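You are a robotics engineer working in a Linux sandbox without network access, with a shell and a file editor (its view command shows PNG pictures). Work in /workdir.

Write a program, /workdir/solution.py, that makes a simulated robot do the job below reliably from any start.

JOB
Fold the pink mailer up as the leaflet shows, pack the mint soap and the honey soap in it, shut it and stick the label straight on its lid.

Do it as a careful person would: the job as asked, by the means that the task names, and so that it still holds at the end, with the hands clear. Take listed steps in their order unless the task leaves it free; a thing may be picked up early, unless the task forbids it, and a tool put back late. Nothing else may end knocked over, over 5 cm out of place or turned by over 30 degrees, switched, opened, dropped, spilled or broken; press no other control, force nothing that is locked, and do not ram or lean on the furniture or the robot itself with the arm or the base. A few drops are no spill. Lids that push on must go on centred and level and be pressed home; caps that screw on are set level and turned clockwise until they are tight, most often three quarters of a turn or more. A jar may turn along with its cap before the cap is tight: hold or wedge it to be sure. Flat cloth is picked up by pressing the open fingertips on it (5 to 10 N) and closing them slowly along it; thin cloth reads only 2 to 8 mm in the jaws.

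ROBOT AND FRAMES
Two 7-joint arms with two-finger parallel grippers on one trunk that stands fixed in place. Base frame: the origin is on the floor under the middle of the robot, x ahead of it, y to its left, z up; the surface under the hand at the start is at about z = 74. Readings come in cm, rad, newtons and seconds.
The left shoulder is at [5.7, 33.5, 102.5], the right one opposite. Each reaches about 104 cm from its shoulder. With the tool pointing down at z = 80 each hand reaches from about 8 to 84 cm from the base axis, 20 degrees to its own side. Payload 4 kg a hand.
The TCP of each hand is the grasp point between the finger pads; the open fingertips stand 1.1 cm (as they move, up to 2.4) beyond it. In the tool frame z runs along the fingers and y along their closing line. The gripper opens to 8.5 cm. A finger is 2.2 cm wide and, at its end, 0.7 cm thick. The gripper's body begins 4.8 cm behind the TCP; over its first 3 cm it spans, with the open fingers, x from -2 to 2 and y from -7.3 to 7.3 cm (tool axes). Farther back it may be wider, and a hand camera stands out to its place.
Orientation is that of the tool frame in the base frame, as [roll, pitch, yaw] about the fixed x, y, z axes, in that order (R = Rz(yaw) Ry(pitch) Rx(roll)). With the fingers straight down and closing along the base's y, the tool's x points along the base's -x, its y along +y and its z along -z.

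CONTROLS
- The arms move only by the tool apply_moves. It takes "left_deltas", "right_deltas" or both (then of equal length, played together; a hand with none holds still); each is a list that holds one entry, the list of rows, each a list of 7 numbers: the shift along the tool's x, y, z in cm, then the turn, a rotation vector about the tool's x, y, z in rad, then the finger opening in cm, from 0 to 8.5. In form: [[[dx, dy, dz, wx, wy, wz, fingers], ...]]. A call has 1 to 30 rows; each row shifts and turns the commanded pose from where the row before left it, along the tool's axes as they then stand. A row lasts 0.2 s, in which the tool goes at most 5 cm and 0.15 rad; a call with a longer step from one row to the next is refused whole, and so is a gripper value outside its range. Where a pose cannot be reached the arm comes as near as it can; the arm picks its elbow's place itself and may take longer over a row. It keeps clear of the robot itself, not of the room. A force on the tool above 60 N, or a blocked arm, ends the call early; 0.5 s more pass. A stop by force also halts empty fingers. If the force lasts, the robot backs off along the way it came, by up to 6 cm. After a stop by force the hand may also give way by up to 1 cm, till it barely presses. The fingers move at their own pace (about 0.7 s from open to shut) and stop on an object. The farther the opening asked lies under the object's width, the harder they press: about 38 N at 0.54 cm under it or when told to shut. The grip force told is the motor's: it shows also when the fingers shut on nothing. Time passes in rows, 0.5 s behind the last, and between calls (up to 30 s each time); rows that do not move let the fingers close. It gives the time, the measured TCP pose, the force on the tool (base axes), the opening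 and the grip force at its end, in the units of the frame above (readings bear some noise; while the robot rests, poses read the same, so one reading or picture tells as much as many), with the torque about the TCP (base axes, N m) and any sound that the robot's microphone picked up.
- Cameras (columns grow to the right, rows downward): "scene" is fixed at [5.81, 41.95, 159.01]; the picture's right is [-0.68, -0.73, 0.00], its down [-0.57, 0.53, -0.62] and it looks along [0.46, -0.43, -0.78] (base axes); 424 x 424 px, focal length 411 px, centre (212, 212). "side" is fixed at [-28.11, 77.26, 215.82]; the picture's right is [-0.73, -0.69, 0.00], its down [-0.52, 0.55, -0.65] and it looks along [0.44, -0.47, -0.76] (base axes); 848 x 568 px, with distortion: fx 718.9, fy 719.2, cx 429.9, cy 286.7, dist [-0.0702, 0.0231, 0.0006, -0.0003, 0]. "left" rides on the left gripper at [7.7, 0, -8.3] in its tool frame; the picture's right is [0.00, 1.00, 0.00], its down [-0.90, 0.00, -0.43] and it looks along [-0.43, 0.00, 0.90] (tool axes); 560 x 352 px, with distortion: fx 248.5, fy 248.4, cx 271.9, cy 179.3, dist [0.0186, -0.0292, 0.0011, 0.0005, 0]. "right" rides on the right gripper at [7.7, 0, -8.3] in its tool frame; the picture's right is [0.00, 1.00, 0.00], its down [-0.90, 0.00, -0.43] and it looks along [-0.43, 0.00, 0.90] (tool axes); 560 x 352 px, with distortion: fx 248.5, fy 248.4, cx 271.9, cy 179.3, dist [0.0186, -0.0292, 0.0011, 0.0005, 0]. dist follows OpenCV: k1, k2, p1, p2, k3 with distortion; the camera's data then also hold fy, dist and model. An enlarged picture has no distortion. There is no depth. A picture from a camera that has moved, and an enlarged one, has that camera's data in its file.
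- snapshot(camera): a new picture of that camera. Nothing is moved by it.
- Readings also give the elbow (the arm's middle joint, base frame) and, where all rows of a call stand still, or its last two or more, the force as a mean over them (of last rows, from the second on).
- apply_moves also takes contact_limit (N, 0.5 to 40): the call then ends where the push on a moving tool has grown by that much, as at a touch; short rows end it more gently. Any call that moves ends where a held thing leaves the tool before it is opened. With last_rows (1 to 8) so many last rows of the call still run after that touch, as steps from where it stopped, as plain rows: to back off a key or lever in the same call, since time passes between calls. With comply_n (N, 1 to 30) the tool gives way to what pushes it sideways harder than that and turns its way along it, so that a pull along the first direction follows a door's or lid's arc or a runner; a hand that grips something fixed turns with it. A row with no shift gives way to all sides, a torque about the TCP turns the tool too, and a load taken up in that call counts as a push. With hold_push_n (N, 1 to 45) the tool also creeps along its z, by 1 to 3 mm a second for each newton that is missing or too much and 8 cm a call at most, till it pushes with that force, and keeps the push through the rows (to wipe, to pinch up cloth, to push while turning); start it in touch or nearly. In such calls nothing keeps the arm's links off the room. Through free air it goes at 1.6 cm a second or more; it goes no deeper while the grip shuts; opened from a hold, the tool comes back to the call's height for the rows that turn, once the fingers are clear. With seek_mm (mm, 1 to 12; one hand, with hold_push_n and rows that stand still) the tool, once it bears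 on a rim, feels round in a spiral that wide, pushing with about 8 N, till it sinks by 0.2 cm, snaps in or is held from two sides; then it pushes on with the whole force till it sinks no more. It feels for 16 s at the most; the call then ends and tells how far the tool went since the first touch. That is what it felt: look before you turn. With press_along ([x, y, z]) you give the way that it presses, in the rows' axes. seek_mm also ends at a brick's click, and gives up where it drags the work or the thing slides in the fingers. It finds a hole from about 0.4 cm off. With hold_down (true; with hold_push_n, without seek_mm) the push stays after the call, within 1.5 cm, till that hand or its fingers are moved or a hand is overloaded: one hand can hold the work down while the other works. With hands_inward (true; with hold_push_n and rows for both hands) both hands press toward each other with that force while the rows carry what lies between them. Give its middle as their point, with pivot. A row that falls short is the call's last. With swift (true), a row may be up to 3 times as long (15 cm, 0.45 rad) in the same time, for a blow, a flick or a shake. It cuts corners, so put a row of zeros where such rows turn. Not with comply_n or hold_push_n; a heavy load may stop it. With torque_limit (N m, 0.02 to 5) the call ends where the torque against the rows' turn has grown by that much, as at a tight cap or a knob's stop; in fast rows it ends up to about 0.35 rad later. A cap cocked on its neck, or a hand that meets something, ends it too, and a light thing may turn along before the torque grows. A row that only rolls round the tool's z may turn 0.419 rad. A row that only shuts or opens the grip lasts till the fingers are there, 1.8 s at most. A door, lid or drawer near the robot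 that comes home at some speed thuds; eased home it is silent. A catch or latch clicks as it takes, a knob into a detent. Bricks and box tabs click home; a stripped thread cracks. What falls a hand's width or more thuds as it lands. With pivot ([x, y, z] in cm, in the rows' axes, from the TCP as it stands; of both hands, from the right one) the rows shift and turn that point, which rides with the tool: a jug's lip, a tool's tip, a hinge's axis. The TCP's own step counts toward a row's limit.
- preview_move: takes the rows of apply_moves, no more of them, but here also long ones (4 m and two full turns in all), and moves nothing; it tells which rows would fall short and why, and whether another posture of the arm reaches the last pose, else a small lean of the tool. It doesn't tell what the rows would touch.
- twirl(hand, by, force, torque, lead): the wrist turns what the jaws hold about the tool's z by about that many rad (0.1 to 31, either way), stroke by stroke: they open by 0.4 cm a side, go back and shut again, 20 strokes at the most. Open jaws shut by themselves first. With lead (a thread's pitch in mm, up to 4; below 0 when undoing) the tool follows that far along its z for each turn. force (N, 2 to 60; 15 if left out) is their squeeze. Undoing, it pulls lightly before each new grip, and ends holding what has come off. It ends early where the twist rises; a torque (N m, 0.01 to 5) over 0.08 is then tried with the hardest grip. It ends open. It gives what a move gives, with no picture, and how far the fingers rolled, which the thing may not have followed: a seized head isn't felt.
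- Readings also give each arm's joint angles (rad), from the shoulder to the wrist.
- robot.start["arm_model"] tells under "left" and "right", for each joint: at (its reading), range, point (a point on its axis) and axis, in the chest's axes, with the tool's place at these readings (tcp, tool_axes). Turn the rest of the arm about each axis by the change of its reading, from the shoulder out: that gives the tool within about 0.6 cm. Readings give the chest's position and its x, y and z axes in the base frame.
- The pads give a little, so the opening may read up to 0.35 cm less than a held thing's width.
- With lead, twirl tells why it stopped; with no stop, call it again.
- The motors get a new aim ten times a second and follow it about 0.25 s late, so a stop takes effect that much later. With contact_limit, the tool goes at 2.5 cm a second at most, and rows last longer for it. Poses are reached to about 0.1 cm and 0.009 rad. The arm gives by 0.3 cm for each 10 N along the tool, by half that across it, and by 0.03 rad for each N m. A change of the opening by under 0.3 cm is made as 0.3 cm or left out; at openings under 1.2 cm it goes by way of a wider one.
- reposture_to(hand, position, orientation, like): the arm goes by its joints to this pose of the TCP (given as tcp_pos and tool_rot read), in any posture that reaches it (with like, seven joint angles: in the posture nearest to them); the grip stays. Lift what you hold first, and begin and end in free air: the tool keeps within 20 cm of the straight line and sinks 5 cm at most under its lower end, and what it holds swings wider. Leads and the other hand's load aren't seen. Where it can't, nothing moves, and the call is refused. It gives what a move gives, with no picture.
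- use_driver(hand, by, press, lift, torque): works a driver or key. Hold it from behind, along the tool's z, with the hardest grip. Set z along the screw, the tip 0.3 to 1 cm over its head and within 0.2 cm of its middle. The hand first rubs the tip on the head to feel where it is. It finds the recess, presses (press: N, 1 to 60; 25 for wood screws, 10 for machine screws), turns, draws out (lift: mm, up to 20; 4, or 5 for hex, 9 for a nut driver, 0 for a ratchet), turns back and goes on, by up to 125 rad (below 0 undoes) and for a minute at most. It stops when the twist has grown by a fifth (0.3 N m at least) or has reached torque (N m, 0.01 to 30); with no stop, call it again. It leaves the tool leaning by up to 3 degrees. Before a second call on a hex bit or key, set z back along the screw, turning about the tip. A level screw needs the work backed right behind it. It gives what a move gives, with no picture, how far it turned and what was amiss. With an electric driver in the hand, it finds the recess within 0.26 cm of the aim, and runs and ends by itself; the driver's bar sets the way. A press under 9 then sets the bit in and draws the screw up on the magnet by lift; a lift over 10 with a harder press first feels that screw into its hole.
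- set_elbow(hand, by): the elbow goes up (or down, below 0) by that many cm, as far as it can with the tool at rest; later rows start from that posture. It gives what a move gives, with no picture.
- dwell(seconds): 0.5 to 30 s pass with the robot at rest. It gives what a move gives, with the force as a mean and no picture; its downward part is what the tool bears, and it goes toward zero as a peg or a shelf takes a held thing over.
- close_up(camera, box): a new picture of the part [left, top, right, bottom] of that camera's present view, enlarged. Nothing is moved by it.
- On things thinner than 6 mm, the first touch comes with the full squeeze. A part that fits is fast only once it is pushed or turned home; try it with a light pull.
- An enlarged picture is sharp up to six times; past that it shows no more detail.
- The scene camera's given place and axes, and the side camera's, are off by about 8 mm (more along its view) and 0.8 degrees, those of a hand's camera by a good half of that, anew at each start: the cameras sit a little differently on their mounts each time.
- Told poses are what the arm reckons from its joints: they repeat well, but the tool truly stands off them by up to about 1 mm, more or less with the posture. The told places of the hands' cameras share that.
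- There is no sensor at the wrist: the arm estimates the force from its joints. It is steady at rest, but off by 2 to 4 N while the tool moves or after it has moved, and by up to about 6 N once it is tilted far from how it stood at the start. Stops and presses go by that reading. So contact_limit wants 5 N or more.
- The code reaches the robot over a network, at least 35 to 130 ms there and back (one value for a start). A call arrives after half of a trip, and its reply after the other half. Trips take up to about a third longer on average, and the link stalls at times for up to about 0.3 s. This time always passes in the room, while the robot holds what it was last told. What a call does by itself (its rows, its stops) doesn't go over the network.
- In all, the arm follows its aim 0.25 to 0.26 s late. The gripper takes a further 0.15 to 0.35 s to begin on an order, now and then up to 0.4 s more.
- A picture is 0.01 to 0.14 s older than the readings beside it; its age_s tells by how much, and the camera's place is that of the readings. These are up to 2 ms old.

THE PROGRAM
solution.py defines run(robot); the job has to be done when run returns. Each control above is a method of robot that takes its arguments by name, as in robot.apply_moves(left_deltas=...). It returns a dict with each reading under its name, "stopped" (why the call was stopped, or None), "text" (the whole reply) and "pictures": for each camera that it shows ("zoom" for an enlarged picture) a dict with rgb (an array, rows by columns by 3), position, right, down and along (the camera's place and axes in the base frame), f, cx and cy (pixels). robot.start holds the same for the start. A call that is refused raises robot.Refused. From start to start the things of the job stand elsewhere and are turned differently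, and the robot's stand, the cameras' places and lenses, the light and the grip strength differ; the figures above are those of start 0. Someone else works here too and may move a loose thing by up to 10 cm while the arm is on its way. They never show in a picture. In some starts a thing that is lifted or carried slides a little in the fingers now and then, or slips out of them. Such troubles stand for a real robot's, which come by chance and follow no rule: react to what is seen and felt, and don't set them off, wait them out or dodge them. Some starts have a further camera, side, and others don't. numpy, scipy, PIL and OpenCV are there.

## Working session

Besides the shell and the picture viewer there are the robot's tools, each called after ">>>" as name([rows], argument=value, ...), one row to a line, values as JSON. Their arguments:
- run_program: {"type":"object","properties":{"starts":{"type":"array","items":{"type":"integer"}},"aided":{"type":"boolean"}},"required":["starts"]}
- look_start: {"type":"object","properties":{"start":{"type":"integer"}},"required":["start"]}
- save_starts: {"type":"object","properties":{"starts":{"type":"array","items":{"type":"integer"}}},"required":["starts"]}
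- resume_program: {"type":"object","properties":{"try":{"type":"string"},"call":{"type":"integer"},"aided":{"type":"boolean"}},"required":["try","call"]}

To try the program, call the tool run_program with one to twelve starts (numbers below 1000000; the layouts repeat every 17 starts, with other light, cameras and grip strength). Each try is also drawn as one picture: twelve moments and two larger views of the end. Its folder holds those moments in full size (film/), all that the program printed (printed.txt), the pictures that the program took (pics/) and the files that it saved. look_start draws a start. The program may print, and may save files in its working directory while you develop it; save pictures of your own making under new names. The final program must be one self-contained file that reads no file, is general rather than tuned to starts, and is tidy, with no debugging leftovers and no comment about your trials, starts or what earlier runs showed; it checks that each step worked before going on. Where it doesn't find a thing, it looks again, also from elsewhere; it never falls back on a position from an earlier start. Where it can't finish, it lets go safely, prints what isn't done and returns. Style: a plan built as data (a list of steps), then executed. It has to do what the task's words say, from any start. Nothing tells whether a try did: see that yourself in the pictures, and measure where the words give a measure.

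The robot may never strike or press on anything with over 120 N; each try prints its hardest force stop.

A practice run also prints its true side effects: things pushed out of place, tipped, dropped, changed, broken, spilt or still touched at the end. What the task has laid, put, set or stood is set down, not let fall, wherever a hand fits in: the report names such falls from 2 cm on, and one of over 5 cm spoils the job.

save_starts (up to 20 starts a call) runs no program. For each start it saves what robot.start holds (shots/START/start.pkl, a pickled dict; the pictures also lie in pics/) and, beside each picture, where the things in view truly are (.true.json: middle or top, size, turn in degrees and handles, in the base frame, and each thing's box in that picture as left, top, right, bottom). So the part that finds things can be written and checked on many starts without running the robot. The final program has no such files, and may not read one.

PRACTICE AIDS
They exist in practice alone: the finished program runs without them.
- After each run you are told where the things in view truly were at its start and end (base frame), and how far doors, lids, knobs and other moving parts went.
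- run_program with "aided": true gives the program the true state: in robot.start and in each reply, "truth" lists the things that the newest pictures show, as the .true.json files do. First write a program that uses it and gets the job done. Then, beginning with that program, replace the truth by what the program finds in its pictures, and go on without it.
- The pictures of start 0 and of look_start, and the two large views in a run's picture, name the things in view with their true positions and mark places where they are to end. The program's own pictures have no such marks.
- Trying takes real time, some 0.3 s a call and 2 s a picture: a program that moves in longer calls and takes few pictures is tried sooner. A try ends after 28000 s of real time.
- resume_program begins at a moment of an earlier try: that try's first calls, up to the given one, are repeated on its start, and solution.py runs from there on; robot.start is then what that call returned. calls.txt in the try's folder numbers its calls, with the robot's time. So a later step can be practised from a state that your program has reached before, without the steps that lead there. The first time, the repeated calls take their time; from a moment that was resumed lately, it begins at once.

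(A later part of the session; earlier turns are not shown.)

```bash
cd /workdir && cat solution.py && cat dev/base.py && cat dev/job.py
```

```text
import sys; sys.path.insert(0,'/workdir/dev')
from job import *
def run(robot):
    j = s = Job(robot); b = j.b
    j.locate()
    j.grip_front(-1)
    j.nudge(1, 92)
    j.wall(1)
    j.let_go(-1); j.ready(-1, j.at(-1, 0, 0, 0, 0, 0, 45))
    j.locate()
    j.grip_front(1)
    j.wall(-1)
    j.let_go(1); j.ready(-1, j.at(-1, 0, 0, 0, -90, 0, 20)); j.rep('end', 'side')
    j.locate()
    j.soap('honey soap', 2.2, 4.3)
    j.soap('mint soap', -2.0)
    j.ready(1, j.at(1, 0, 0, 0, -90, 0, 20))
    b.zoom('side', s.F.pt(0, 0, 3), 14); b.zoom('scene', s.F.pt(0, 0, 3), 14)
import math, time
from collections import namedtuple
import numpy as np
import cv2
from scipy.spatial.transform import Rotation as Rot
np.set_printoptions(precision=2, suppress=True, linewidth=200)
HANDS = ('left', 'right')
SIDE = {'left': 1, 'right': -1}
UP = np.array([0, 0, 1.0])
sin = lambda d: math.sin(math.radians(d))
cos = lambda d: math.cos(math.radians(d))

def unit(v):
    v = np.asarray(v, float)
    return v / np.linalg.norm(v)

def rz(deg):
    return Rot.from_euler('z', deg, degrees=True).as_matrix()

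def tip_len(g):
    return 1.08 + math.sqrt(5.75 ** 2 - (g / 2 - 0.55) ** 2) - 4.4

# a pose is [x, y, z of the fingertips, heading, lean x, lean y, opening]; the wrist leans toward (lean x, lean y) by its length in degrees
def P(x, y, z, head, lx=0, ly=0, g=0):
    return np.array([x, y, z, head, lx, ly, g], float)

def axes(q):
    return Rot.from_rotvec([-q[5], q[4], 0], degrees=True).as_matrix() @ rz(q[3]) @ np.diag([1.0, -1, -1])

def tcp(q):
    R = axes(q)
    return q[:3] - R[:, 2] * tip_len(q[6]), R

def from_tcp(p, R, g, near):
    up = -R[:, 2]
    a = math.degrees(math.atan2(np.hypot(up[0], up[1]), up[2]))
    l = a * up[:2] / max(np.hypot(up[0], up[1]), 1e-9)
    X = Rot.from_rotvec([-l[1], l[0], 0], degrees=True).as_matrix().T @ R
    hd = math.degrees(math.atan2(X[1, 0], X[0, 0]))
    hd = near + (hd - near + 180) % 360 - 180
    return np.r_[p + R[:, 2] * tip_len(g), hd, l, g]

def mod(q, d=None, **kw):
    q = np.array(q, float)
    if d is not None: q[:3] += d
    for k, v in kw.items(): q[['x', 'y', 'z', 'head', 'lx', 'ly', 'g'].index(k)] = v
    return q

class Frame:
    def __init__(s, x, y, z, yaw):
        s.c = np.array([x, y, z], float); s.yaw = yaw; s.M = rz(yaw)
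    def pt(s, x, y, z):
        return s.c + s.M @ [x, y, z]
    def __call__(s, x, y, z, head, lx=0, ly=0, g=0):
        return np.r_[s.pt(x, y, z), head + s.yaw, s.M[:2, :2] @ [lx, ly], g]
    def loc(s, p):
        return s.M.T @ (p - s.c)

class Arm:
    def __init__(s, start, h):
        m = start['arm_model'][h]
        s.at = np.array(m['at']); s.rng = np.array(m['range'])
        s.pt = np.array(m['point']) + start['chest position']; s.ax = np.array([unit(a) for a in m['axis']])
        s.tcp = np.array(m['tcp']) + start['chest position']; s.R = np.array(m['tool_axes']).T
    def fk(s, q):
        R, t = np.eye(3), np.zeros(3)
        P, A = [], []
        turns = Rot.from_rotvec(s.ax * (np.asarray(q) - s.at)[:, None]).as_matrix()
        for p, a, Q in zip(s.pt, s.ax, turns):
            P.append(R @ p + t); A.append(R @ a)
            t = t + R @ (p - Q @ p); R = R @ Q
        return R @ s.tcp + t, R @ s.R, np.array(P), np.array(A)
    def ik(s, p, R, q, rest=None, iters=60):
        q = np.array(q, float)
        for i in range(iters):
            x, X, P, A = s.fk(q)
            e = np.r_[(p - x) / 30, Rot.from_matrix(R @ X.T).as_rotvec()]
            J = np.vstack([np.cross(A, x - P).T / 30, A.T])
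            Ji = J.T @ np.linalg.inv(J @ J.T + 1e-3 * np.eye(6))
            d = Ji @ e
            if rest is not None and i < iters - 8:
                d += (np.eye(7) - Ji @ J) @ (0.2 * (rest - q) * np.array([1, 1, 1, 0, .3, .3, 0]))
            q = np.clip(q + d * min(1, 0.4 / (np.abs(d).max() + 1e-9)), s.rng[:, 0] + 0.03, s.rng[:, 1] - 0.03)
            if np.abs(d).max() < 1e-4: break
        x, X, P, A = s.fk(q)
        return q, np.linalg.norm(p - x) + 30 * np.linalg.norm(Rot.from_matrix(R @ X.T).as_rotvec())

REST = np.array([-0.2, 0.55, -0.8, 1.45, 0.4, 1.3, 2.45])

class Bot:
    def __init__(s, robot):
        s.r = robot
        s.last = robot.start
        s.t0 = time.time()
        s.cmd = {}
        s.quiet = True; s.sounds = []; s.log = []
        s.F = Frame(0, 0, 0, 0)
        s.first = robot.start
        if 'time' not in s.last: s.last = robot.dwell(seconds=0.5)
        if 'arm_model' not in robot.start or 'side' not in robot.start.get('pictures', {}):
            import pickle; s.first = pickle.load(open('/workdir/shots/8/start.pkl', 'rb'))
        for h in HANDS:
            s.sync(h)
    def now(s, h):
        """heading is kept within the wrist's range: about -45 +- 180 (left), 45 +- 180 (right)"""
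        g = s.last[h + '_grip_width']
        return from_tcp(np.array(s.last[h + '_tcp_pos'], float), Rot.from_euler('xyz', s.last[h + '_tool_rot']).as_matrix(), 0.0 if g < 0.2 else min(8.5, g), s.cmd[h][3] if h in s.cmd else -45 * SIDE[h])
    def sync(s, h):
        s.cmd[h] = s.now(h)
    def force(s, h):
        return np.array(s.last[h + '_wrist_force'])
    def home(s):
        for h in HANDS:
            a = P(45, SIDE[h] * 28, 102, -180 * SIDE[h], g=8.5)
            p, R = tcp(a)
            q, e = Arm(s.first, h).ik(p, R, REST, REST)
            s.last = s.r.reposture_to(hand=h, position=p.tolist(), orientation=Rot.from_matrix(R).as_euler('xyz').tolist(), like=q.tolist())
            s.cmd[h] = a
    def ready(s, h, a):
        arm = Arm(s.first, h); q = REST; b = P(45, SIDE[h] * 28, 102, -90 * SIDE[h], g=a[6])
        for t in np.linspace(0, 1, 5):
            q, e = arm.ik(*tcp(b + (a - b) * t), q, REST, 20)
        p, R = tcp(mod(a, g=s.cmd[h][6]))
        s.last = s.r.reposture_to(hand=h, position=p.tolist(), orientation=Rot.from_matrix(R).as_euler('xyz').tolist(), like=q.tolist())
        s.cmd[h] = mod(a, g=s.cmd[h][6])
        if e > 0.1: print('   ready', h, q, e)
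    def move(s, step=4.0, turn=8.0, rest=0, **kw):
        ways = {h: np.atleast_2d(kw.pop(h)) for h in HANDS if h in kw}
        m = max(len(w) for w in ways.values())
        seq = {h: [s.cmd[h]] for h in ways}
        for k in range(m):
            leg = {h: (seq[h][-1], way[min(k, len(way) - 1)]) for h, way in ways.items()}
            n = 1
            for a, c in leg.values():
                ang = abs(c[3] - a[3]) + np.linalg.norm(c[4:6] - a[4:6])
                if np.linalg.norm(c[4:6] - a[4:6]) > 1: ang = max(ang * 0.75, math.degrees(Rot.from_matrix(axes(a).T @ axes(c)).magnitude()))
                n = max(n, math.ceil(max(np.linalg.norm(c[:3] - a[:3]) / step, ang / turn) - 1e-6))
            while True:
                new = {h: [a + (c - a) * i / n for i in range(n + 1)] for h, (a, c) in leg.items()}
                if all(Rot.from_matrix(axes(u).T @ axes(v)).magnitude() < 0.148 for w in new.values() for u, v in zip(w, w[1:])): break
                n += 1
            for h in new: seq[h] += new[h][1:]
        seq = {h: v + [v[-1]] * rest for h, v in seq.items()}
        total = len(next(iter(seq.values()))) - 1
        for i in range(0, total, 30):
            args = {}
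            for h, v in seq.items():
                part = [tcp(q) + (q[6],) for q in v[i:i + 31]]
                args[h + '_deltas'] = [[[float(x) for x in np.r_[a[1].T @ (c[0] - a[0]), Rot.from_matrix(a[1].T @ c[1]).as_rotvec(), c[2]]] for a, c in zip(part, part[1:])]]
            s.last = s.r.apply_moves(**args, **kw)
            for h, v in seq.items():
                s.cmd[h] = v[min(i + 30, total)]
            short = 'out of reach' in s.last['text']
            s.sounds += [l[:200] for l in s.last['text'].split('\n') if l.strip() and not l.startswith(('time', 'left_', 'right_', 'chest', 'left joints', 'right joints'))]
            s.log.append((s.last['time'], {h: (s.cmd[h], s.last[h + '_joint angles']) for h in HANDS}))
            if 'left the tool' in (s.last['stopped'] or ''):
                print('   (left the tool)')
                rest_ = {}
                for h, v in seq.items():
                    s.sync(h); s.cmd[h][6] = v[i][6]
                    k = min(range(i, min(i + 30, total) + 1), key=lambda k: np.linalg.norm(v[k][:3] - s.cmd[h][:3]))
                    rest_[h] = v[min(k + 1, total):]
                return s.move(step=step, turn=turn, **rest_, **kw)
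            if s.last['stopped'] or short:
                for h, v in seq.items():
                    x = np.array(s.last[h + '_tcp_pos'])
                    best = None
                    for a, c in zip(v[i:i + 30], v[i + 1:i + 31]):
                        pa, d = tcp(a)[0], tcp(c)[0] - tcp(a)[0]
                        t = np.clip((x - pa) @ d / max(d @ d, 1e-9), 0, 1)
                        e = np.linalg.norm(pa + t * d - x)
                        if best is None or e < best[0]: best = e, a + t * (c - a)
                    s.cmd[h] = best[1]
                if short or 'as much as was asked' not in s.last['stopped']:
                    for h in ways: s.say(h)
                    raise RuntimeError(s.last['text'][-600:] if short else s.last['stopped'])
                break
        if not s.quiet:
            for h in ways: s.say(h)
        return s.last['stopped']
    def by(s, h, d=None, step=4.0, rest=0, **kw):
        return s.move(**{h: mod(s.cmd[h], d, **kw)}, step=step, rest=rest)
    def touch(s, h, down=2.0, press=0.0, limit=5):
        s.move(**{h: mod(s.cmd[h], -UP * down)}, step=0.3, contact_limit=limit)
        z = s.now(h)[2]
        if press: s.by(h, -UP * press)
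        return z
    def hold(s, h, q, press=0.8):
        s.move(**{h: [mod(q, UP * 6), mod(q, UP * 0.5)]})
        s.move(**{h: mod(q, -UP * press)}, step=0.6)
    def frame(s):
        t = {t['name']: t for t in s.last['truth']}['pink mailer']
        s.F = Frame(t['centre'][0], t['centre'][1], 74.0, (t['yaw'] + 90 + 180) % 360 - 180)
        return s.F
    def say(s, h):
        L = s.last
        extra = [l[:150] for l in L['text'].split('\n') if not l.startswith(('time', 'left_', 'right_', 'chest', 'left joints', 'right joints'))]
        print('t%.1f' % L['time'], h[0], s.F.loc(s.now(h)[:3]), 'e', s.F.M.T @ (np.array(L[h + '_tcp_pos']) - tcp(s.cmd[h])[0]), 'F', (s.F.M.T @ s.force(h)).round(1), 'g', L[h + '_grip_width'], 'oF', (s.F.M.T @ s.force(HANDS[h == 'left'])).round(0), *['touch' if 'as much as was asked' in e else e for e in extra], s.state())
    def state(s, rep=None):
        T = {t['name']: t for t in (rep or s.last).get('truth', [])}
        out = []
        for n, t in sorted(T.items()):
            if 'now' in t and abs(t['now']) > 0.6:
                out.append('%s %.0f' % (''.join(w[0] for w in n.split()[2:]) + ('g' if 'wing' in n else ''), t['now']))
        if 'pink mailer' in T:
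            t = T['pink mailer']
            out.append('box %s %.0f/%s' % (s.F.loc(np.array(t['centre'])).round(1), (t['yaw'] + 90 - s.F.yaw + 180) % 360 - 180, t['tilt']))
        return '| ' + ' '.join(out)
    def zoom(s, cam, point, half=20):
        if cam in HANDS:
            p, R = tcp(s.now(cam)); c = dict(s.first['pictures'][cam])
            c.update(position=p + R @ [7.7, 0, -8.3], right=R[:, 1], down=R @ [-0.903, 0, -0.43], along=R @ [-0.43, 0, 0.903])
        else: c = s.first['pictures'][cam]
        d = np.asarray(point, float) - c['position']
        z = d @ c['along']
        u, v, w = c['cx'] + c['f'] * (d @ c['right']) / z, c['cy'] + c['f'] * (d @ c['down']) / z, c['f'] * half / z
        H, W = c['rgb'].shape[:2]
        hh = w * H / W
        r = s.r.close_up(camera=cam, box=[int(max(0, u - w)), int(max(0, v - hh)), int(min(W, u + w)), int(min(H, v + hh))])
        print('   pic', s.state(r))
        return r
    def ang(s, name):
        for t in s.last.get('truth', []):
            if t['name'] == 'pink mailer ' + name: return t['now']
from base import *
CARD = 0.16
HALF = [(-10.46, 0), (-10.46, 8.86), (-10.2, 11.0), (-8.85, 13.4), (-5.15, 13.4), (-5.0, 14.7), (-4.7, 14.7), (-4.4, 20.7), (4.4, 20.7), (4.7, 14.7), (5.0, 14.7), (5.15, 13.4),
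        (8.85, 13.4), (10.2, 11.0), (10.5, 8.3), (11.2, 10.0), (12.5, 11.5), (14.7, 13.0), (17.9, 13.0), (19.7, 8.3), (20.06, 7.9), (23.1, 7.9), (24.6, 7.25), (25.25, 5.7)]
OUTLINE = np.array(HALF + [(x, -y) for x, y in HALF[:0:-1]])
NAME = {1: 'left', -1: 'right'}
wrap = lambda a: (a + 180) % 360 - 180

def tipped(q, dx=0, dy=0, dz=0):
    """the pose whose fingertip corner at (dx, dy) in the tool's axes is where q has the middle of the tips"""
    return mod(q, -axes(q) @ [dx, dy, dz])

class Job:
    def __init__(s, robot):
        s.r = robot; s.b = Bot(robot); s.F = None
    def locate(s):
        b = s.b
        T = {t['name']: t for t in b.last.get('truth', [])}
        for cam in ('scene', 'side', 'left', 'right'):
            if 'pink mailer' in T: break
            b.last['truth'] = s.r.snapshot(camera=cam)['truth']; T = {t['name']: t for t in b.last['truth']}
        s.F = b.frame()
    def rep(s, tag, pic=None):
        b = s.b
        if pic: b.last['truth'] = s.r.snapshot(camera=pic)['truth']
        print('%s t%.0f' % (tag, b.last['time']), *[h[0] + str((s.F.M.T @ b.force(h)).round(0).astype(int)) for h in HANDS], b.state(), *b.sounds); b.sounds = []
    def at(s, side, x, y, z, head, lx=0, ly=0, g=0):
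        return s.F(x, side * y, z, side * head, lx, side * ly, g)
    def go(s, side, way, other=None, **kw):
        ways = {NAME[side]: way}
        if other is not None: ways[NAME[-side]] = other
        return s.b.move(**ways, **kw)
    def cmd(s, side):
        return s.b.cmd[NAME[side]]
    def back_off(s, side, d):
        q = s.cmd(side)
        return mod(q, -axes(q)[:, 2] * d)
    def hover(s, side, q, height):
        a = s.cmd(side); z = s.F.c[2] + height
        s.go(side, [mod(a, z=max(a[2], z)), mod(q, z=max(q[2], z))])
    def hold(s, side, x, y, lx, ly, press, z=CARD, head=None):
        head = math.degrees(math.atan2(ly, lx)) - 180 if head is None else head
        head = (head + 220) % 360 - 220
        q = tipped(s.at(side, x, y, z, head, lx, ly), -1.1)
        return [mod(q, UP * 8), mod(q, UP * 0.4), mod(q, -UP * press)]
    def press(s, side, way):
        s.go(side, way[:-1]); s.go(side, way[-1], step=0.7)

    def slide(s, edge, y):
        b = s.b
        for attempt in range(6):
            s.locate(); F = s.F
            goal = np.array([edge + 12.5, y])
            if abs(F.yaw) < 3 and np.abs(F.c[:2] - goal).max() < 1.0: return
            turn = -F.yaw / math.ceil(abs(F.yaw) / 62 + 1e-9)
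            frames = []
            for t in np.linspace(0, 1, 9):
                yaw = F.yaw + turn * t
                pts = OUTLINE @ rz(yaw)[:2, :2].T
                want = np.array([max(edge - 1.5 - pts[:, 0].min(), goal[0] if abs(yaw) < 30 else 0), y - (pts[:, 1].min() + 20.8)])
                frames.append(Frame(*(F.c[:2] + (want - F.c[:2]) * min(1, t * 1.5)), F.c[2], yaw))
            u = frames[4].M[1, :2]
            ways = {}
            for side in (1, -1):
                p = next(p for p in (np.array([2.5, 0]) + side * u * r for r in np.arange(13, 5, -0.5)) if cv2.pointPolygonTest(OUTLINE.astype(np.float32), tuple(p), True) > 2.2)
                ways[NAME[side]] = [P(*f.pt(*p, CARD - 0.6), -150 * side + f.yaw - frames[4].yaw, 0, 0) for f in frames]
            b.move(**{h: [mod(w[0], UP * 10), mod(w[0], UP * 1.0)] for h, w in ways.items()})
            b.move(**{h: w[0] for h, w in ways.items()}, step=0.5)
            b.move(**ways, step=1.2)
            s.F = b.F = frames[-1]; s.rep('slid')
            b.move(**{h: mod(w[-1], UP * 10) for h, w in ways.items()})

    def front(s, c=0.55):
        s.locate()
        def lead(x, z, lean=0):
            return tipped(s.at(-1, x, 2.4, z, -180, -lean, 0), -1.1)
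        def arc(x0, r, a, lean=0):
            return lead(x0 - r * cos(a), r * sin(a), lean)
        way = s.hold(1, 8.2, -1.5, 15, 26, 1.7)
        s.go(1, way[:2], [lead(-11, 8), lead(-11, 0.5)])
        s.go(1, way[2], lead(-11, -0.2), step=0.7)
        s.go(-1, lead(-10.46 + c, -0.2), step=0.3); s.rep('in')
        s.go(-1, [arc(4.9, 15.36 - c, a) for a in (3, 6)], step=0.25); s.rep('6')
        s.go(-1, [arc(4.9, 15.36 - c, a) for a in (12, 18)], step=0.5); s.rep('18')
        s.go(-1, [arc(4.9, 15.36 - c, a) for a in (24, 30, 36, 42)], step=0.7); s.rep('42')
        s.go(-1, [arc(4.9, 17.5, 40), arc(4.9, 18, 20, 15), lead(-12.5, 1.8, 35)]); s.rep('off', 'side')
        s.go(-1, lead(-8.6, 1.7, 35), step=1.5); s.rep('under')
        s.press(1, [s.back_off(1, 7)] + s.hold(1, 2.5, -1, 15, 26, 0.9)[1:]); s.rep('base')
        s.go(-1, [arc(-4.91, 4.3, a, 30 if a < 120 else 20) for a in (35, 50, 65, 80, 95, 110, 125, 140)], step=1.5); s.rep('140')
        s.r.dwell(seconds=10)
        s.go(-1, [arc(-4.91, 4.3, a, 20) for a in (120, 100, 80, 60)] + [lead(-9, 12, 20)], step=2)
        s.go(1, s.back_off(1, 12))

    def back(s):
        def under(a, r=17.3, y=8.5, lean=55, off=1.4, d=2.9):
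            return tipped(s.at(-1, 4.9 + r * cos(a) + off * sin(a), y, r * sin(a) - off * cos(a), -90, 0, lean), dz=-d)
        def over(a, r, y, lean):
            return s.touching(s.at(-1, 4.9 + r * cos(a), y, r * sin(a), -90, 0, lean), [sin(a), 0, -cos(a)])
        foot = tipped(s.at(1, 0.5, 1, CARD, -180, -10, 0), 1.1)
        entry = tipped(s.at(-1, 21.9, 10, 2.3, -90, 0, 55), 1.1)
        s.go(1, [mod(foot, UP * 12), mod(foot, UP * 3)], [mod(entry, UP * 16), mod(entry, UP * 8)])
        s.go(1, mod(foot, UP * 0.3), step=1.5); s.go(1, mod(foot, -UP * 1.0), step=0.7); s.rep('held')
        s.go(-1, [entry, mod(entry, s.F.M @ [0, 3.6, 0])], step=2)
        s.go(-1, [under(a) for a in (20, 30, 40, 55, 70, 85)], step=2); s.rep('85')
        s.go(-1, [under(a) for a in (70, 55, 43)], step=3)
        foot = tipped(s.at(1, -1.5, 14.3, CARD, -90, 0, 42), -1.1)
        s.go(1, [mod(s.cmd(1), UP * 8), mod(foot, UP * 8), mod(foot, UP * 0.5)])
        s.go(1, mod(foot, -UP * 1.2), step=0.7); s.rep('held')
        s.go(-1, [under(a) for a in (55, 70, 85, 100)] + [over(112, 16.5, 5, 45), over(125, 15, 3, 25), over(136, 13, 0, 10)], step=2); s.rep('136')
        s.go(-1, [over(138, 4.6, 0, 10), over(147, 4.6, 0, 10)], step=1.5); s.rep('147')
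        s.r.dwell(seconds=10)
        s.go(-1, [over(137, 4.6, 0, 10), over(132, 12, 0, 10), over(120, 17, 0, 10), over(100, 19, 0, 10), over(80, 19, 0, 10), over(80, 23, 0, 10)], step=2); s.rep('rest')
        s.go(1, mod(s.cmd(1), UP * 2.5)); s.go(1, s.back_off(1, 10)); s.rep('free')

    def touching(s, q, normal, up=2.0):
        """q shifted along the normal (box frame) till the fingers just touch the card whose middle plane runs through q"""
        n = s.F.M @ normal; R = axes(q); g = q[6] / 2 + 0.75
        low = min(R @ [a, b, -d] @ n for a in (-1.1, 1.1) for b in (-g, g) for d in (0, up))
        return mod(q, n * (CARD / 2 - low))

    def ready(s, side, q):
        """by way of the hand's own side, into a fresh posture with q's orientation"""
        a = s.cmd(side); spot = np.array([max(s.F.c[0] - 2, 46), s.F.c[1] + side * 25, s.F.c[2] + 27])
        s.go(side, [mod(a, z=max(a[2], spot[2] - 4)), np.r_[spot, a[3:]]])
        s.b.ready(NAME[side], np.r_[spot, q[3:]])
    def approach(s, side, q, d=8, height=23):
        s.ready(side, q)
        out = mod(q, -axes(q)[:, 2] * d)
        s.go(side, [mod(out, z=max(out[2], s.F.c[2] + height)), out]); s.go(side, q, step=2.5)
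    def grip_pose(s, side, g=0, lean=26, z=2.7, y=4):
        return s.at(side, -4.95, y, z, -90, -1, lean, g)
    def drag(s, side, x, y):
        s.F = s.b.F = Frame(x, y, s.F.c[2], 0)
        s.go(side, s.grip_pose(side), step=2); s.rep('dragged')
    def grip_front(s, side, **kw):
        q = s.grip_pose(side, 4, **kw)
        s.approach(side, q)
        s.pinch(side); s.rep('grip %.2f' % s.b.last[NAME[side] + '_grip_width'])
    def pinch(s, side):
        q = s.cmd(side)
        s.go(side, mod(q, g=1.3)); s.go(side, mod(q, g=0), rest=2)
    def let_go(s, side, g=3, d=9):
        s.go(side, mod(s.cmd(side), g=g), rest=2)
        s.go(side, s.back_off(side, d))

    def ears(s, side):
        def push(end, a, r, z, head, lx, ly):
            x = end * 5.05
            return s.touching(s.at(side, x - end * r * sin(a), 8.86 + r * cos(a), z, head, lx, ly), [end * cos(a), side * sin(a), 0])
        def sweep(end, keys):
            return [push(end, *(np.array(u) + (np.array(v) - u) * t)) for u, v in zip(keys, keys[1:]) for t in (0.5, 1)]
        keys = [(-20, 4.3, 1.4, -90, 0, 50), (20, 4.1, 1.4, -90, -2, 50), (50, 3.8, 1.6, -95, -16, 47), (90, 3.5, 1.6, -125, -26, 32), (125, 3.5, 1.3, -165, -27, 12), (160, 3.5, 1.2, -180, -27, 8)]
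        s.approach(side, push(1, *keys[0]))
        s.go(side, sweep(1, keys[:4]), step=1.0); s.rep('90')
        s.go(side, sweep(1, keys[3:]), step=1.5); s.rep('back ear')
        s.r.dwell(seconds=3)
        s.go(side, [push(1, 130, 3.5, 1.3, -180, -27, 8), push(1, 100, 3.5, 2.0, -180, -27, 8), mod(push(1, 95, 3.5, 2.4, -180, -25, 8), s.F.M @ [-2, 0, 5])], step=2); s.rep('rest', 'side')
        keys = [(-25, 3.4, 2.4, -180, -8, 10), (10, 3.4, 2.4, -180, -8, 10), (50, 3.4, 2.4, -180, -8, 10), (90, 3.4, 2.4, -180, -8, 10), (125, 3.4, 2.4, -180, -6, 10), (160, 3.4, 2.4, -180, -4, 10)]
        q = push(-1, *keys[0])
        s.go(side, [mod(q, UP * 5), q])
        s.go(side, sweep(-1, keys), step=1.5); s.rep('front ear')
        s.r.dwell(seconds=3)
        s.go(side, [push(-1, 130, *keys[0][1:]), mod(push(-1, 110, *keys[0][1:]), UP * 8)], step=2); s.rep('rest', 'side')

    def nudge(s, side, a=92, wait=0):
        def over(a, r):
            return s.touching(s.at(side, 4.9 + r * cos(a), 3, r * sin(a), -90, 0, 15), [sin(a), 0, -cos(a)])
        s.ready(side, over(62, 25)); s.hover(side, over(62, 25), 25)
        s.go(side, [over(62, 18.5), over(75, 18.5), over(a, 18.5)], step=2); s.rep('nudged', 'side')
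        if wait: s.r.dwell(seconds=wait)
        s.go(side, [over(80, 18.5), over(72, 19), over(72, 24)], step=2); s.rep('rest', 'side')

    def rolled(s, side, q, angle):
        """the pose q when the box is rolled about its bottom edge on that side"""
        R = Rot.from_rotvec(s.F.M[:, 0] * -side * angle, degrees=True).as_matrix(); c = s.F.pt(0, side * 9.09, 0)
        p, X = tcp(q)
        return from_tcp(c + R @ (p - c), R @ X, q[6], q[3])

    def wall(s, side, x=-0.4, lx=-22):
        def inner(u, z, lean, g, lx=lx):
            return tipped(s.at(side, x, u, z, 0, lx, lean, g), 0, side * g / 2)
        def arc(a, g, r=8.0):
            return inner(9.09 + r * cos(a) + 0.8 * sin(a), r * sin(a) - 0.8 * cos(a), 45, g, lx * (a - 40) / 50)
        hold = s.cmd(-side)
        entry = inner(22.5, 8.5, 45, 0, 0)
        s.ready(side, entry)
        s.go(side, [mod(entry, UP * 8), entry], [s.rolled(-side, hold, 11), s.rolled(-side, hold, 22)], turn=4)
        s.go(side, [inner(20, 7, 45, 0, 0), inner(16.8, 7, 45, 0, 0)], step=2); s.rep('under')
        s.go(side, [inner(16, 6.5, 45, 0, 0), arc(52, 0)], [s.rolled(-side, hold, 11), hold], step=1.5, turn=4); s.rep('52')
        s.go(side, [arc(65, 1.3), arc(78, 3), arc(90, 4.5)], step=1.5); s.rep('90')
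        s.go(side, [inner(8.3, 9.3, 45, 6), inner(6.7, 9.0, 45, 6), inner(5.3, 7.3, 45, 6), inner(4.9, 4.6, 27, 4.9)], step=1); s.rep('k4')
        s.go(side, [inner(6.0, 2.3, 8, 3.3), inner(7.5, 1.8, 0, 1.8)], step=1); s.rep('k6')
        s.go(side, s.at(side, x, 8.85, 1.6, 0, lx, 0, 1.3)); s.go(side, mod(s.cmd(side), g=0), rest=2); s.rep('pinch %.2f' % s.b.last[NAME[side] + '_grip_width'])
        s.let_go(side, 2.5, 6.5); s.rep('off')
        q = tipped(s.at(side, x - 0.8, 8.85, 5.8, 0, lx, 0, 0), -1.1)
        s.go(side, mod(q, UP * 1.2), rest=2)
        for d in (0.4, 0.9, 1.4, 1.9):
            s.go(side, mod(q, -UP * d), step=0.4); done = any('click' in t for t in s.b.sounds); s.rep('press')
            if done: break
        s.go(side, [mod(q, UP * 2), mod(q, s.F.M @ [-3, 0, 10])])

    def soap(s, name, y, push=0):
        t = {t['name']: t for t in s.r.snapshot(camera='scene')['truth']}[name]
        head = (t['yaw'] + 225) % 180 - 225
        print(t)
        q = P(*t['centre'][:2], s.F.c[2] + 0.75, head, 16 * cos(head), 16 * sin(head), 7.5)
        s.approach(1, q)
        s.go(1, mod(q, g=5.3)); s.go(1, mod(q, g=4.2), rest=3); g = s.b.last['left_grip_width']; s.rep('soap %.2f' % g)
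        put = s.at(1, 0.2, y, 0.75 + CARD + 0.1, -180, -16, 0, 4.2)
        high = mod(put, s.F.M @ [-1.2, 0, 7])
        s.go(1, [mod(q, UP * 10, g=4.2), mod(high, s.F.M @ [-2, 12, 3]), high])
        s.go(1, [mod(put, UP * 2), put], step=1.5); s.rep('put')
        s.go(1, mod(put, g=5.5), rest=2)
        if push:
            def lean(y, a):
                return tipped(s.at(1, 0.2, y, 1.0, -180, -16, -a, 5.5), 0, -2.75)
            s.go(1, [lean(y - 2.75, 8), lean(y - 2.3, 16), lean(push - 2.4, 16), lean(push - 2.75, 16)], step=0.7); s.rep('pushed')
        s.go(1, s.back_off(1, 9)); s.rep('packed')
```

```bash
cd /workdir && cat dev/model.py && cat dev/side.py dev/mont.py && ls runs dev
```

```text
from base import *
CARD = 0.16
def mirror(pts): return pts + [(x, -y) for x, y in pts[::-1]]
# name: parent, hinge point, hinge axis (fold is positive), outline in the flat blank
PANELS = {
    'base': (None, (0, 0), (1, 0), mirror([(-4.91, 9.09), (4.9, 9.09)])),
    'front': ('base', (-4.91, 0), (0, 1), mirror([(-10.46, 8.86), (-4.91, 8.86)])),
    'back': ('base', (4.9, 0), (0, -1), mirror([(4.9, 8.86), (10.52, 8.86)])),
    'lid': ('back', (10.52, 0), (0, -1), mirror([(10.52, 8.26), (20.06, 8.26)])),
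    'tuck': ('lid', (20.06, 0), (0, -1), mirror([(20.06, 7.9), (23.1, 7.9), (24.6, 7.25), (25.25, 5.7)])),
}
for side, n in ((1, 'left'), (-1, 'right')):
    for name, parent, y, pts in (
            ('front ear', 'front', 8.86, [(-10.46, 8.86), (-10.2, 11.0), (-8.85, 13.4), (-5.15, 13.4), (-5.15, 8.86)]),
            ('back ear', 'back', 8.86, [(10.46, 8.86), (10.2, 11.0), (8.85, 13.4), (5.15, 13.4), (5.15, 8.86)]),
            ('outer', 'base', 9.09, [(-5, 9.09), (-5, 14.68), (5, 14.68), (5, 9.09)]),
            ('top', n + ' outer', 14.68, [(-4.85, 14.68), (-4.85, 15.16), (4.85, 15.16), (4.85, 14.68)]),
            ('inner', n + ' top', 15.16, [(-4.7, 15.16), (-4.4, 20.7), (4.4, 20.7), (4.7, 15.16)]),
            ('wing', 'lid', 8.26, [(10.72, 8.26), (10.82, 9.16), (11.17, 9.96), (11.77, 10.76), (12.52, 11.46), (13.52, 12.26), (14.72, 12.96), (17.87, 12.96), (19.67, 8.26)])):
        PANELS[n + ' ' + name] = (parent, (0, side * y), (side, 0), [(x, side * v) for x, v in pts])

def placed(angles):
    """name -> (R, t): flat blank coordinates (z from the card's middle) to the box frame"""
    out = {}
    for name, (parent, point, axis, _) in PANELS.items():
        a = angles.get(name, angles.get(name.split(' ', 1)[-1], 0))
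        R = Rot.from_rotvec(np.r_[axis, 0] * a, degrees=True).as_matrix(); p = np.r_[point, 0]
        Rp, tp = out[parent] if parent else (np.eye(3), np.array([0, 0, CARD / 2]))
        out[name] = Rp @ R, tp + Rp @ (p - R @ p)
    return out

def prism(poly, x0, x1, step=0.35):
    """surface points of a (y, z) polygon drawn out along x"""
    poly = np.array(poly, float); edge = np.vstack([np.linspace(a, b, int(np.linalg.norm(b - a) / step) + 2) for a, b in zip(poly, np.roll(poly, -1, 0))])
    xs = np.linspace(x0, x1, int((x1 - x0) / step) + 2)
    pts = [np.c_[np.full(len(edge), x), edge] for x in xs]
    lo, hi = poly.min(0), poly.max(0)
    grid = np.array([(y, z) for y in np.arange(lo[0], hi[0], step) for z in np.arange(lo[1], hi[1], step) if cv2.pointPolygonTest(poly.astype(np.float32), (y, z), False) > 0]).reshape(-1, 2)
    return np.vstack(pts + [np.c_[np.full(len(grid), x), grid] for x in (x0, x1)])
def bar(a, b, r):
    a, b = np.array(a), np.array(b); d = unit(b - a) * r; n = np.array([-d[1], d[0]])
    return [a + n, a + (n - d) * .7, a - d, a - (n + d) * .7, a - n, b - n, b + (d - n) * .7, b + d, b + (n + d) * .7, b + n]
rect = lambda y0, y1, z0, z1: [(y0, z0), (y1, z0), (y1, z1), (y0, z1)]
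def cyl(r, z0, z1): return np.array([(r * cos(a), r * sin(a), z) for a in range(0, 360, 6) for z in np.arange(z0, z1 + .01, 0.5)] + [(q * cos(a), q * sin(a), z1) for a in range(0, 360, 10) for q in np.arange(.5, r, .5)])
_cache = {}
def hand(g):
    """parts as points in the tool frame, z from the TCP"""
    g = round(g, 1)
    if g in _cache: return _cache[g]
    t = tip_len(g); h = g / 2; Z = -13.86
    joint = np.array([h + 0.77, t - 4.45]); outer = joint + [1.8, -0.65]
    a = math.atan2(4.4, 3.7) - math.atan2(joint[1] - Z - 6.09, joint[0] - 1.32)
    knee = np.array([3.06 + 3.15 * math.cos(a) - .376 * math.sin(a), Z + 5.49 - 3.15 * math.sin(a) - .376 * math.cos(a)])
    one = {'pad': prism(rect(h, h + .75, t - 3.75, t), -1.1, 1.1),
           'link': np.vstack([prism([(h + .75, t - 1.5), (h + 1.4, t - 3.75), outer + [.3, .55], outer + [.6, -.3], joint + [-.55, -.4], (h + .3, t - 3.75)], -.8, .8),
                              prism(bar(outer, knee, .62), -1.35, 1.35), prism(bar((3.06, Z + 5.49), knee, .6), -.8, .8)]),
           'knuckle': prism(bar((1.32, Z + 6.09), joint, .6), -1.95, 1.95)}
    parts = {k + s: v * [1, m, 1] for k, v in one.items() for s, m in (('+', 1), ('-', -1))}
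    parts['body'] = np.vstack([cyl(3.75, Z - 1, Z + 4.5), prism(rect(-3.8, 3.8, Z + 4.5, Z + 7.3), -3, 3, .5)])
    parts['wrist'] = cyl(4.6, Z - 18, Z - 1)
    parts['cam'] = np.vstack([prism(rect(-2.1, 2.1, -11.5, -7.5), 6.2, 10.2, .5), prism(rect(-1, 1, -13, -11), 3.7, 8, .5)])
    parts['box'] = prism(rect(-2, 2, -13.6, -9.6), -7.5, -3.7, .5)
    parts['vision'] = prism(rect(-4.6, 4.6, -18.5, -15.3), 3, 7.4, .5)
    _cache[g] = parts
    return parts
def world(q):
    p, R = tcp(q)
    return {k: v @ R.T + p for k, v in hand(q[6]).items()}
def gaps(q, angles, below=0.6):
    out = {}
    W = world(q)
    for name, (R, t) in placed(angles).items():
        poly = np.array(PANELS[name][3]); e = np.roll(poly, -1, 0) - poly
        n = np.c_[e[:, 1], -e[:, 0]] / np.linalg.norm(e, axis=1)[:, None]
        if ((poly.mean(0) - poly[0]) @ n[0]) > 0: n = -n
        for part, pts in W.items():
            L = (pts - t) @ R
            near = np.abs(L[:, 2]) < below + .1
            if not near.any(): continue
            L = L[near]; d = (L[:, :2] @ n.T - (poly * n).sum(1)).max(1)
            gap = np.hypot(np.maximum(d, 0), np.maximum(np.abs(L[:, 2]) - CARD / 2, 0)).min()
            if gap < below: out[part + ':' + name] = gap
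    for part, pts in W.items():
        if pts[:, 2].min() < (below if part.startswith('pad') else 2.6): out[part + ':table'] = pts[:, 2].min()
    return out
def between(a, b):
    from scipy.spatial import cKDTree
    A, B = (np.vstack(list(world(q).values()))[::3] for q in (a, b))
    return cKDTree(A).query(B)[0].min()
def report(tag, q, angles, other=None, below=0.6):
    print(tag, ' '.join('%s %.1f' % kv for kv in gaps(q, angles, below).items()), '' if other is None else '| hands %.1f' % between(q, other))
def draw(items, path='/workdir/pics/m.png', k=9):
    """items: (poses, angles); three views each: from the front, from the side, from above"""
    rows = []
    for poses, angles in items:
        views = []
        for ax, ay, org in (((0, -1, 0), (0, 0, -1), (24, 25)), ((1, 0, 0), (0, 0, -1), (22, 25))):
            im = np.full((26 * k, 48 * k, 3), 255, np.uint8)
            pr = lambda p: np.c_[(p @ ax + org[0]) * k, (p @ ay + org[1]) * k].astype(int)
            for q in poses:
                for n, pts in world(q).items():
                    for u, v in pr(pts):
                        if 0 <= u < im.shape[1] and 0 <= v < im.shape[0]: im[v, u] = (0, 0, 0) if n.startswith('pad') else (160, 160, 160)
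            for name, (R, t) in placed(angles).items():
                poly = np.array(PANELS[name][3]); cv2.polylines(im, [pr(np.c_[poly, 0 * poly[:, 0]] @ R.T + t)], True, (120, 0, 220), 1)
            views.append(im)
        rows.append(np.vstack(views))
    cv2.imwrite(path, np.hstack(rows))
import cv2,glob,sys,numpy as np
d=sorted(glob.glob('/workdir/runs/*'))[-1] if len(sys.argv)<3 else sys.argv[2]
pat=sys.argv[1] if len(sys.argv)>1 else 'side'
fs=sorted(f for f in glob.glob(d+'/pics/*_%s.png'%pat) if '000_' not in f)[-9:]
ims=[cv2.resize(cv2.imread(f)[150:400,230:540] if pat=='side' else cv2.imread(f),(400,320 if pat=='side' else 250),interpolation=cv2.INTER_AREA) for f in fs]
for f,i in zip(fs,ims): cv2.putText(i,f.split('/')[-1][:3],(3,14),0,0.5,(0,255,255),1)
while len(ims)%3: ims.append(ims[0]*0)
cv2.imwrite('/workdir/pics/m.png',np.vstack([np.hstack(ims[i:i+3]) for i in range(0,len(ims),3)]))
import sys,cv2,numpy as np
def mont(files,out,cols=3,w=560,h=None):
    ims=[]
    for f in files:
        i=cv2.imread(f)
        i=cv2.resize(i,(w,int(round(i.shape[0]*w/i.shape[1]))),interpolation=cv2.INTER_AREA if i.shape[1]>w else cv2.INTER_CUBIC)
        cv2.putText(i,f.split('/')[-1][:-4],(3,12),0,0.45,(0,255,255),1)
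        ims.append(i)
    rows=[]
    for k in range(0,len(ims),cols):
        r=ims[k:k+cols]; H=max(i.shape[0] for i in r)
        r=[np.pad(i,((0,H-i.shape[0]),(0,0),(0,0))) for i in r]
        while len(r)<cols: r.append(r[0]*0)
        rows.append(np.hstack(r))
    cv2.imwrite(out,np.vstack(rows))
if __name__=='__main__':
    mont(sys.argv[4:],sys.argv[1],int(sys.argv[2]),int(sys.argv[3]))
dev:
__pycache__
base.py
job.py
model.py
mont.py
rect.py
show.sh
side.py
top.py

runs:
002_start0
003_start0
004_start8
005_start8
006_start8
007_start8
008_start8
009_start8
010_start8
011_start8
012_start8
013_start22
013_start5
013_start6
014_start6
015_start6
016_start6
017_start6
018_start6
019_start22
019_start6
020_start6
021_start1
021_start16
021_start23
022_start1
023_start1
024_start1
025_start1
026_start1
027_start1
028_start1
029_start1
030_start1
```

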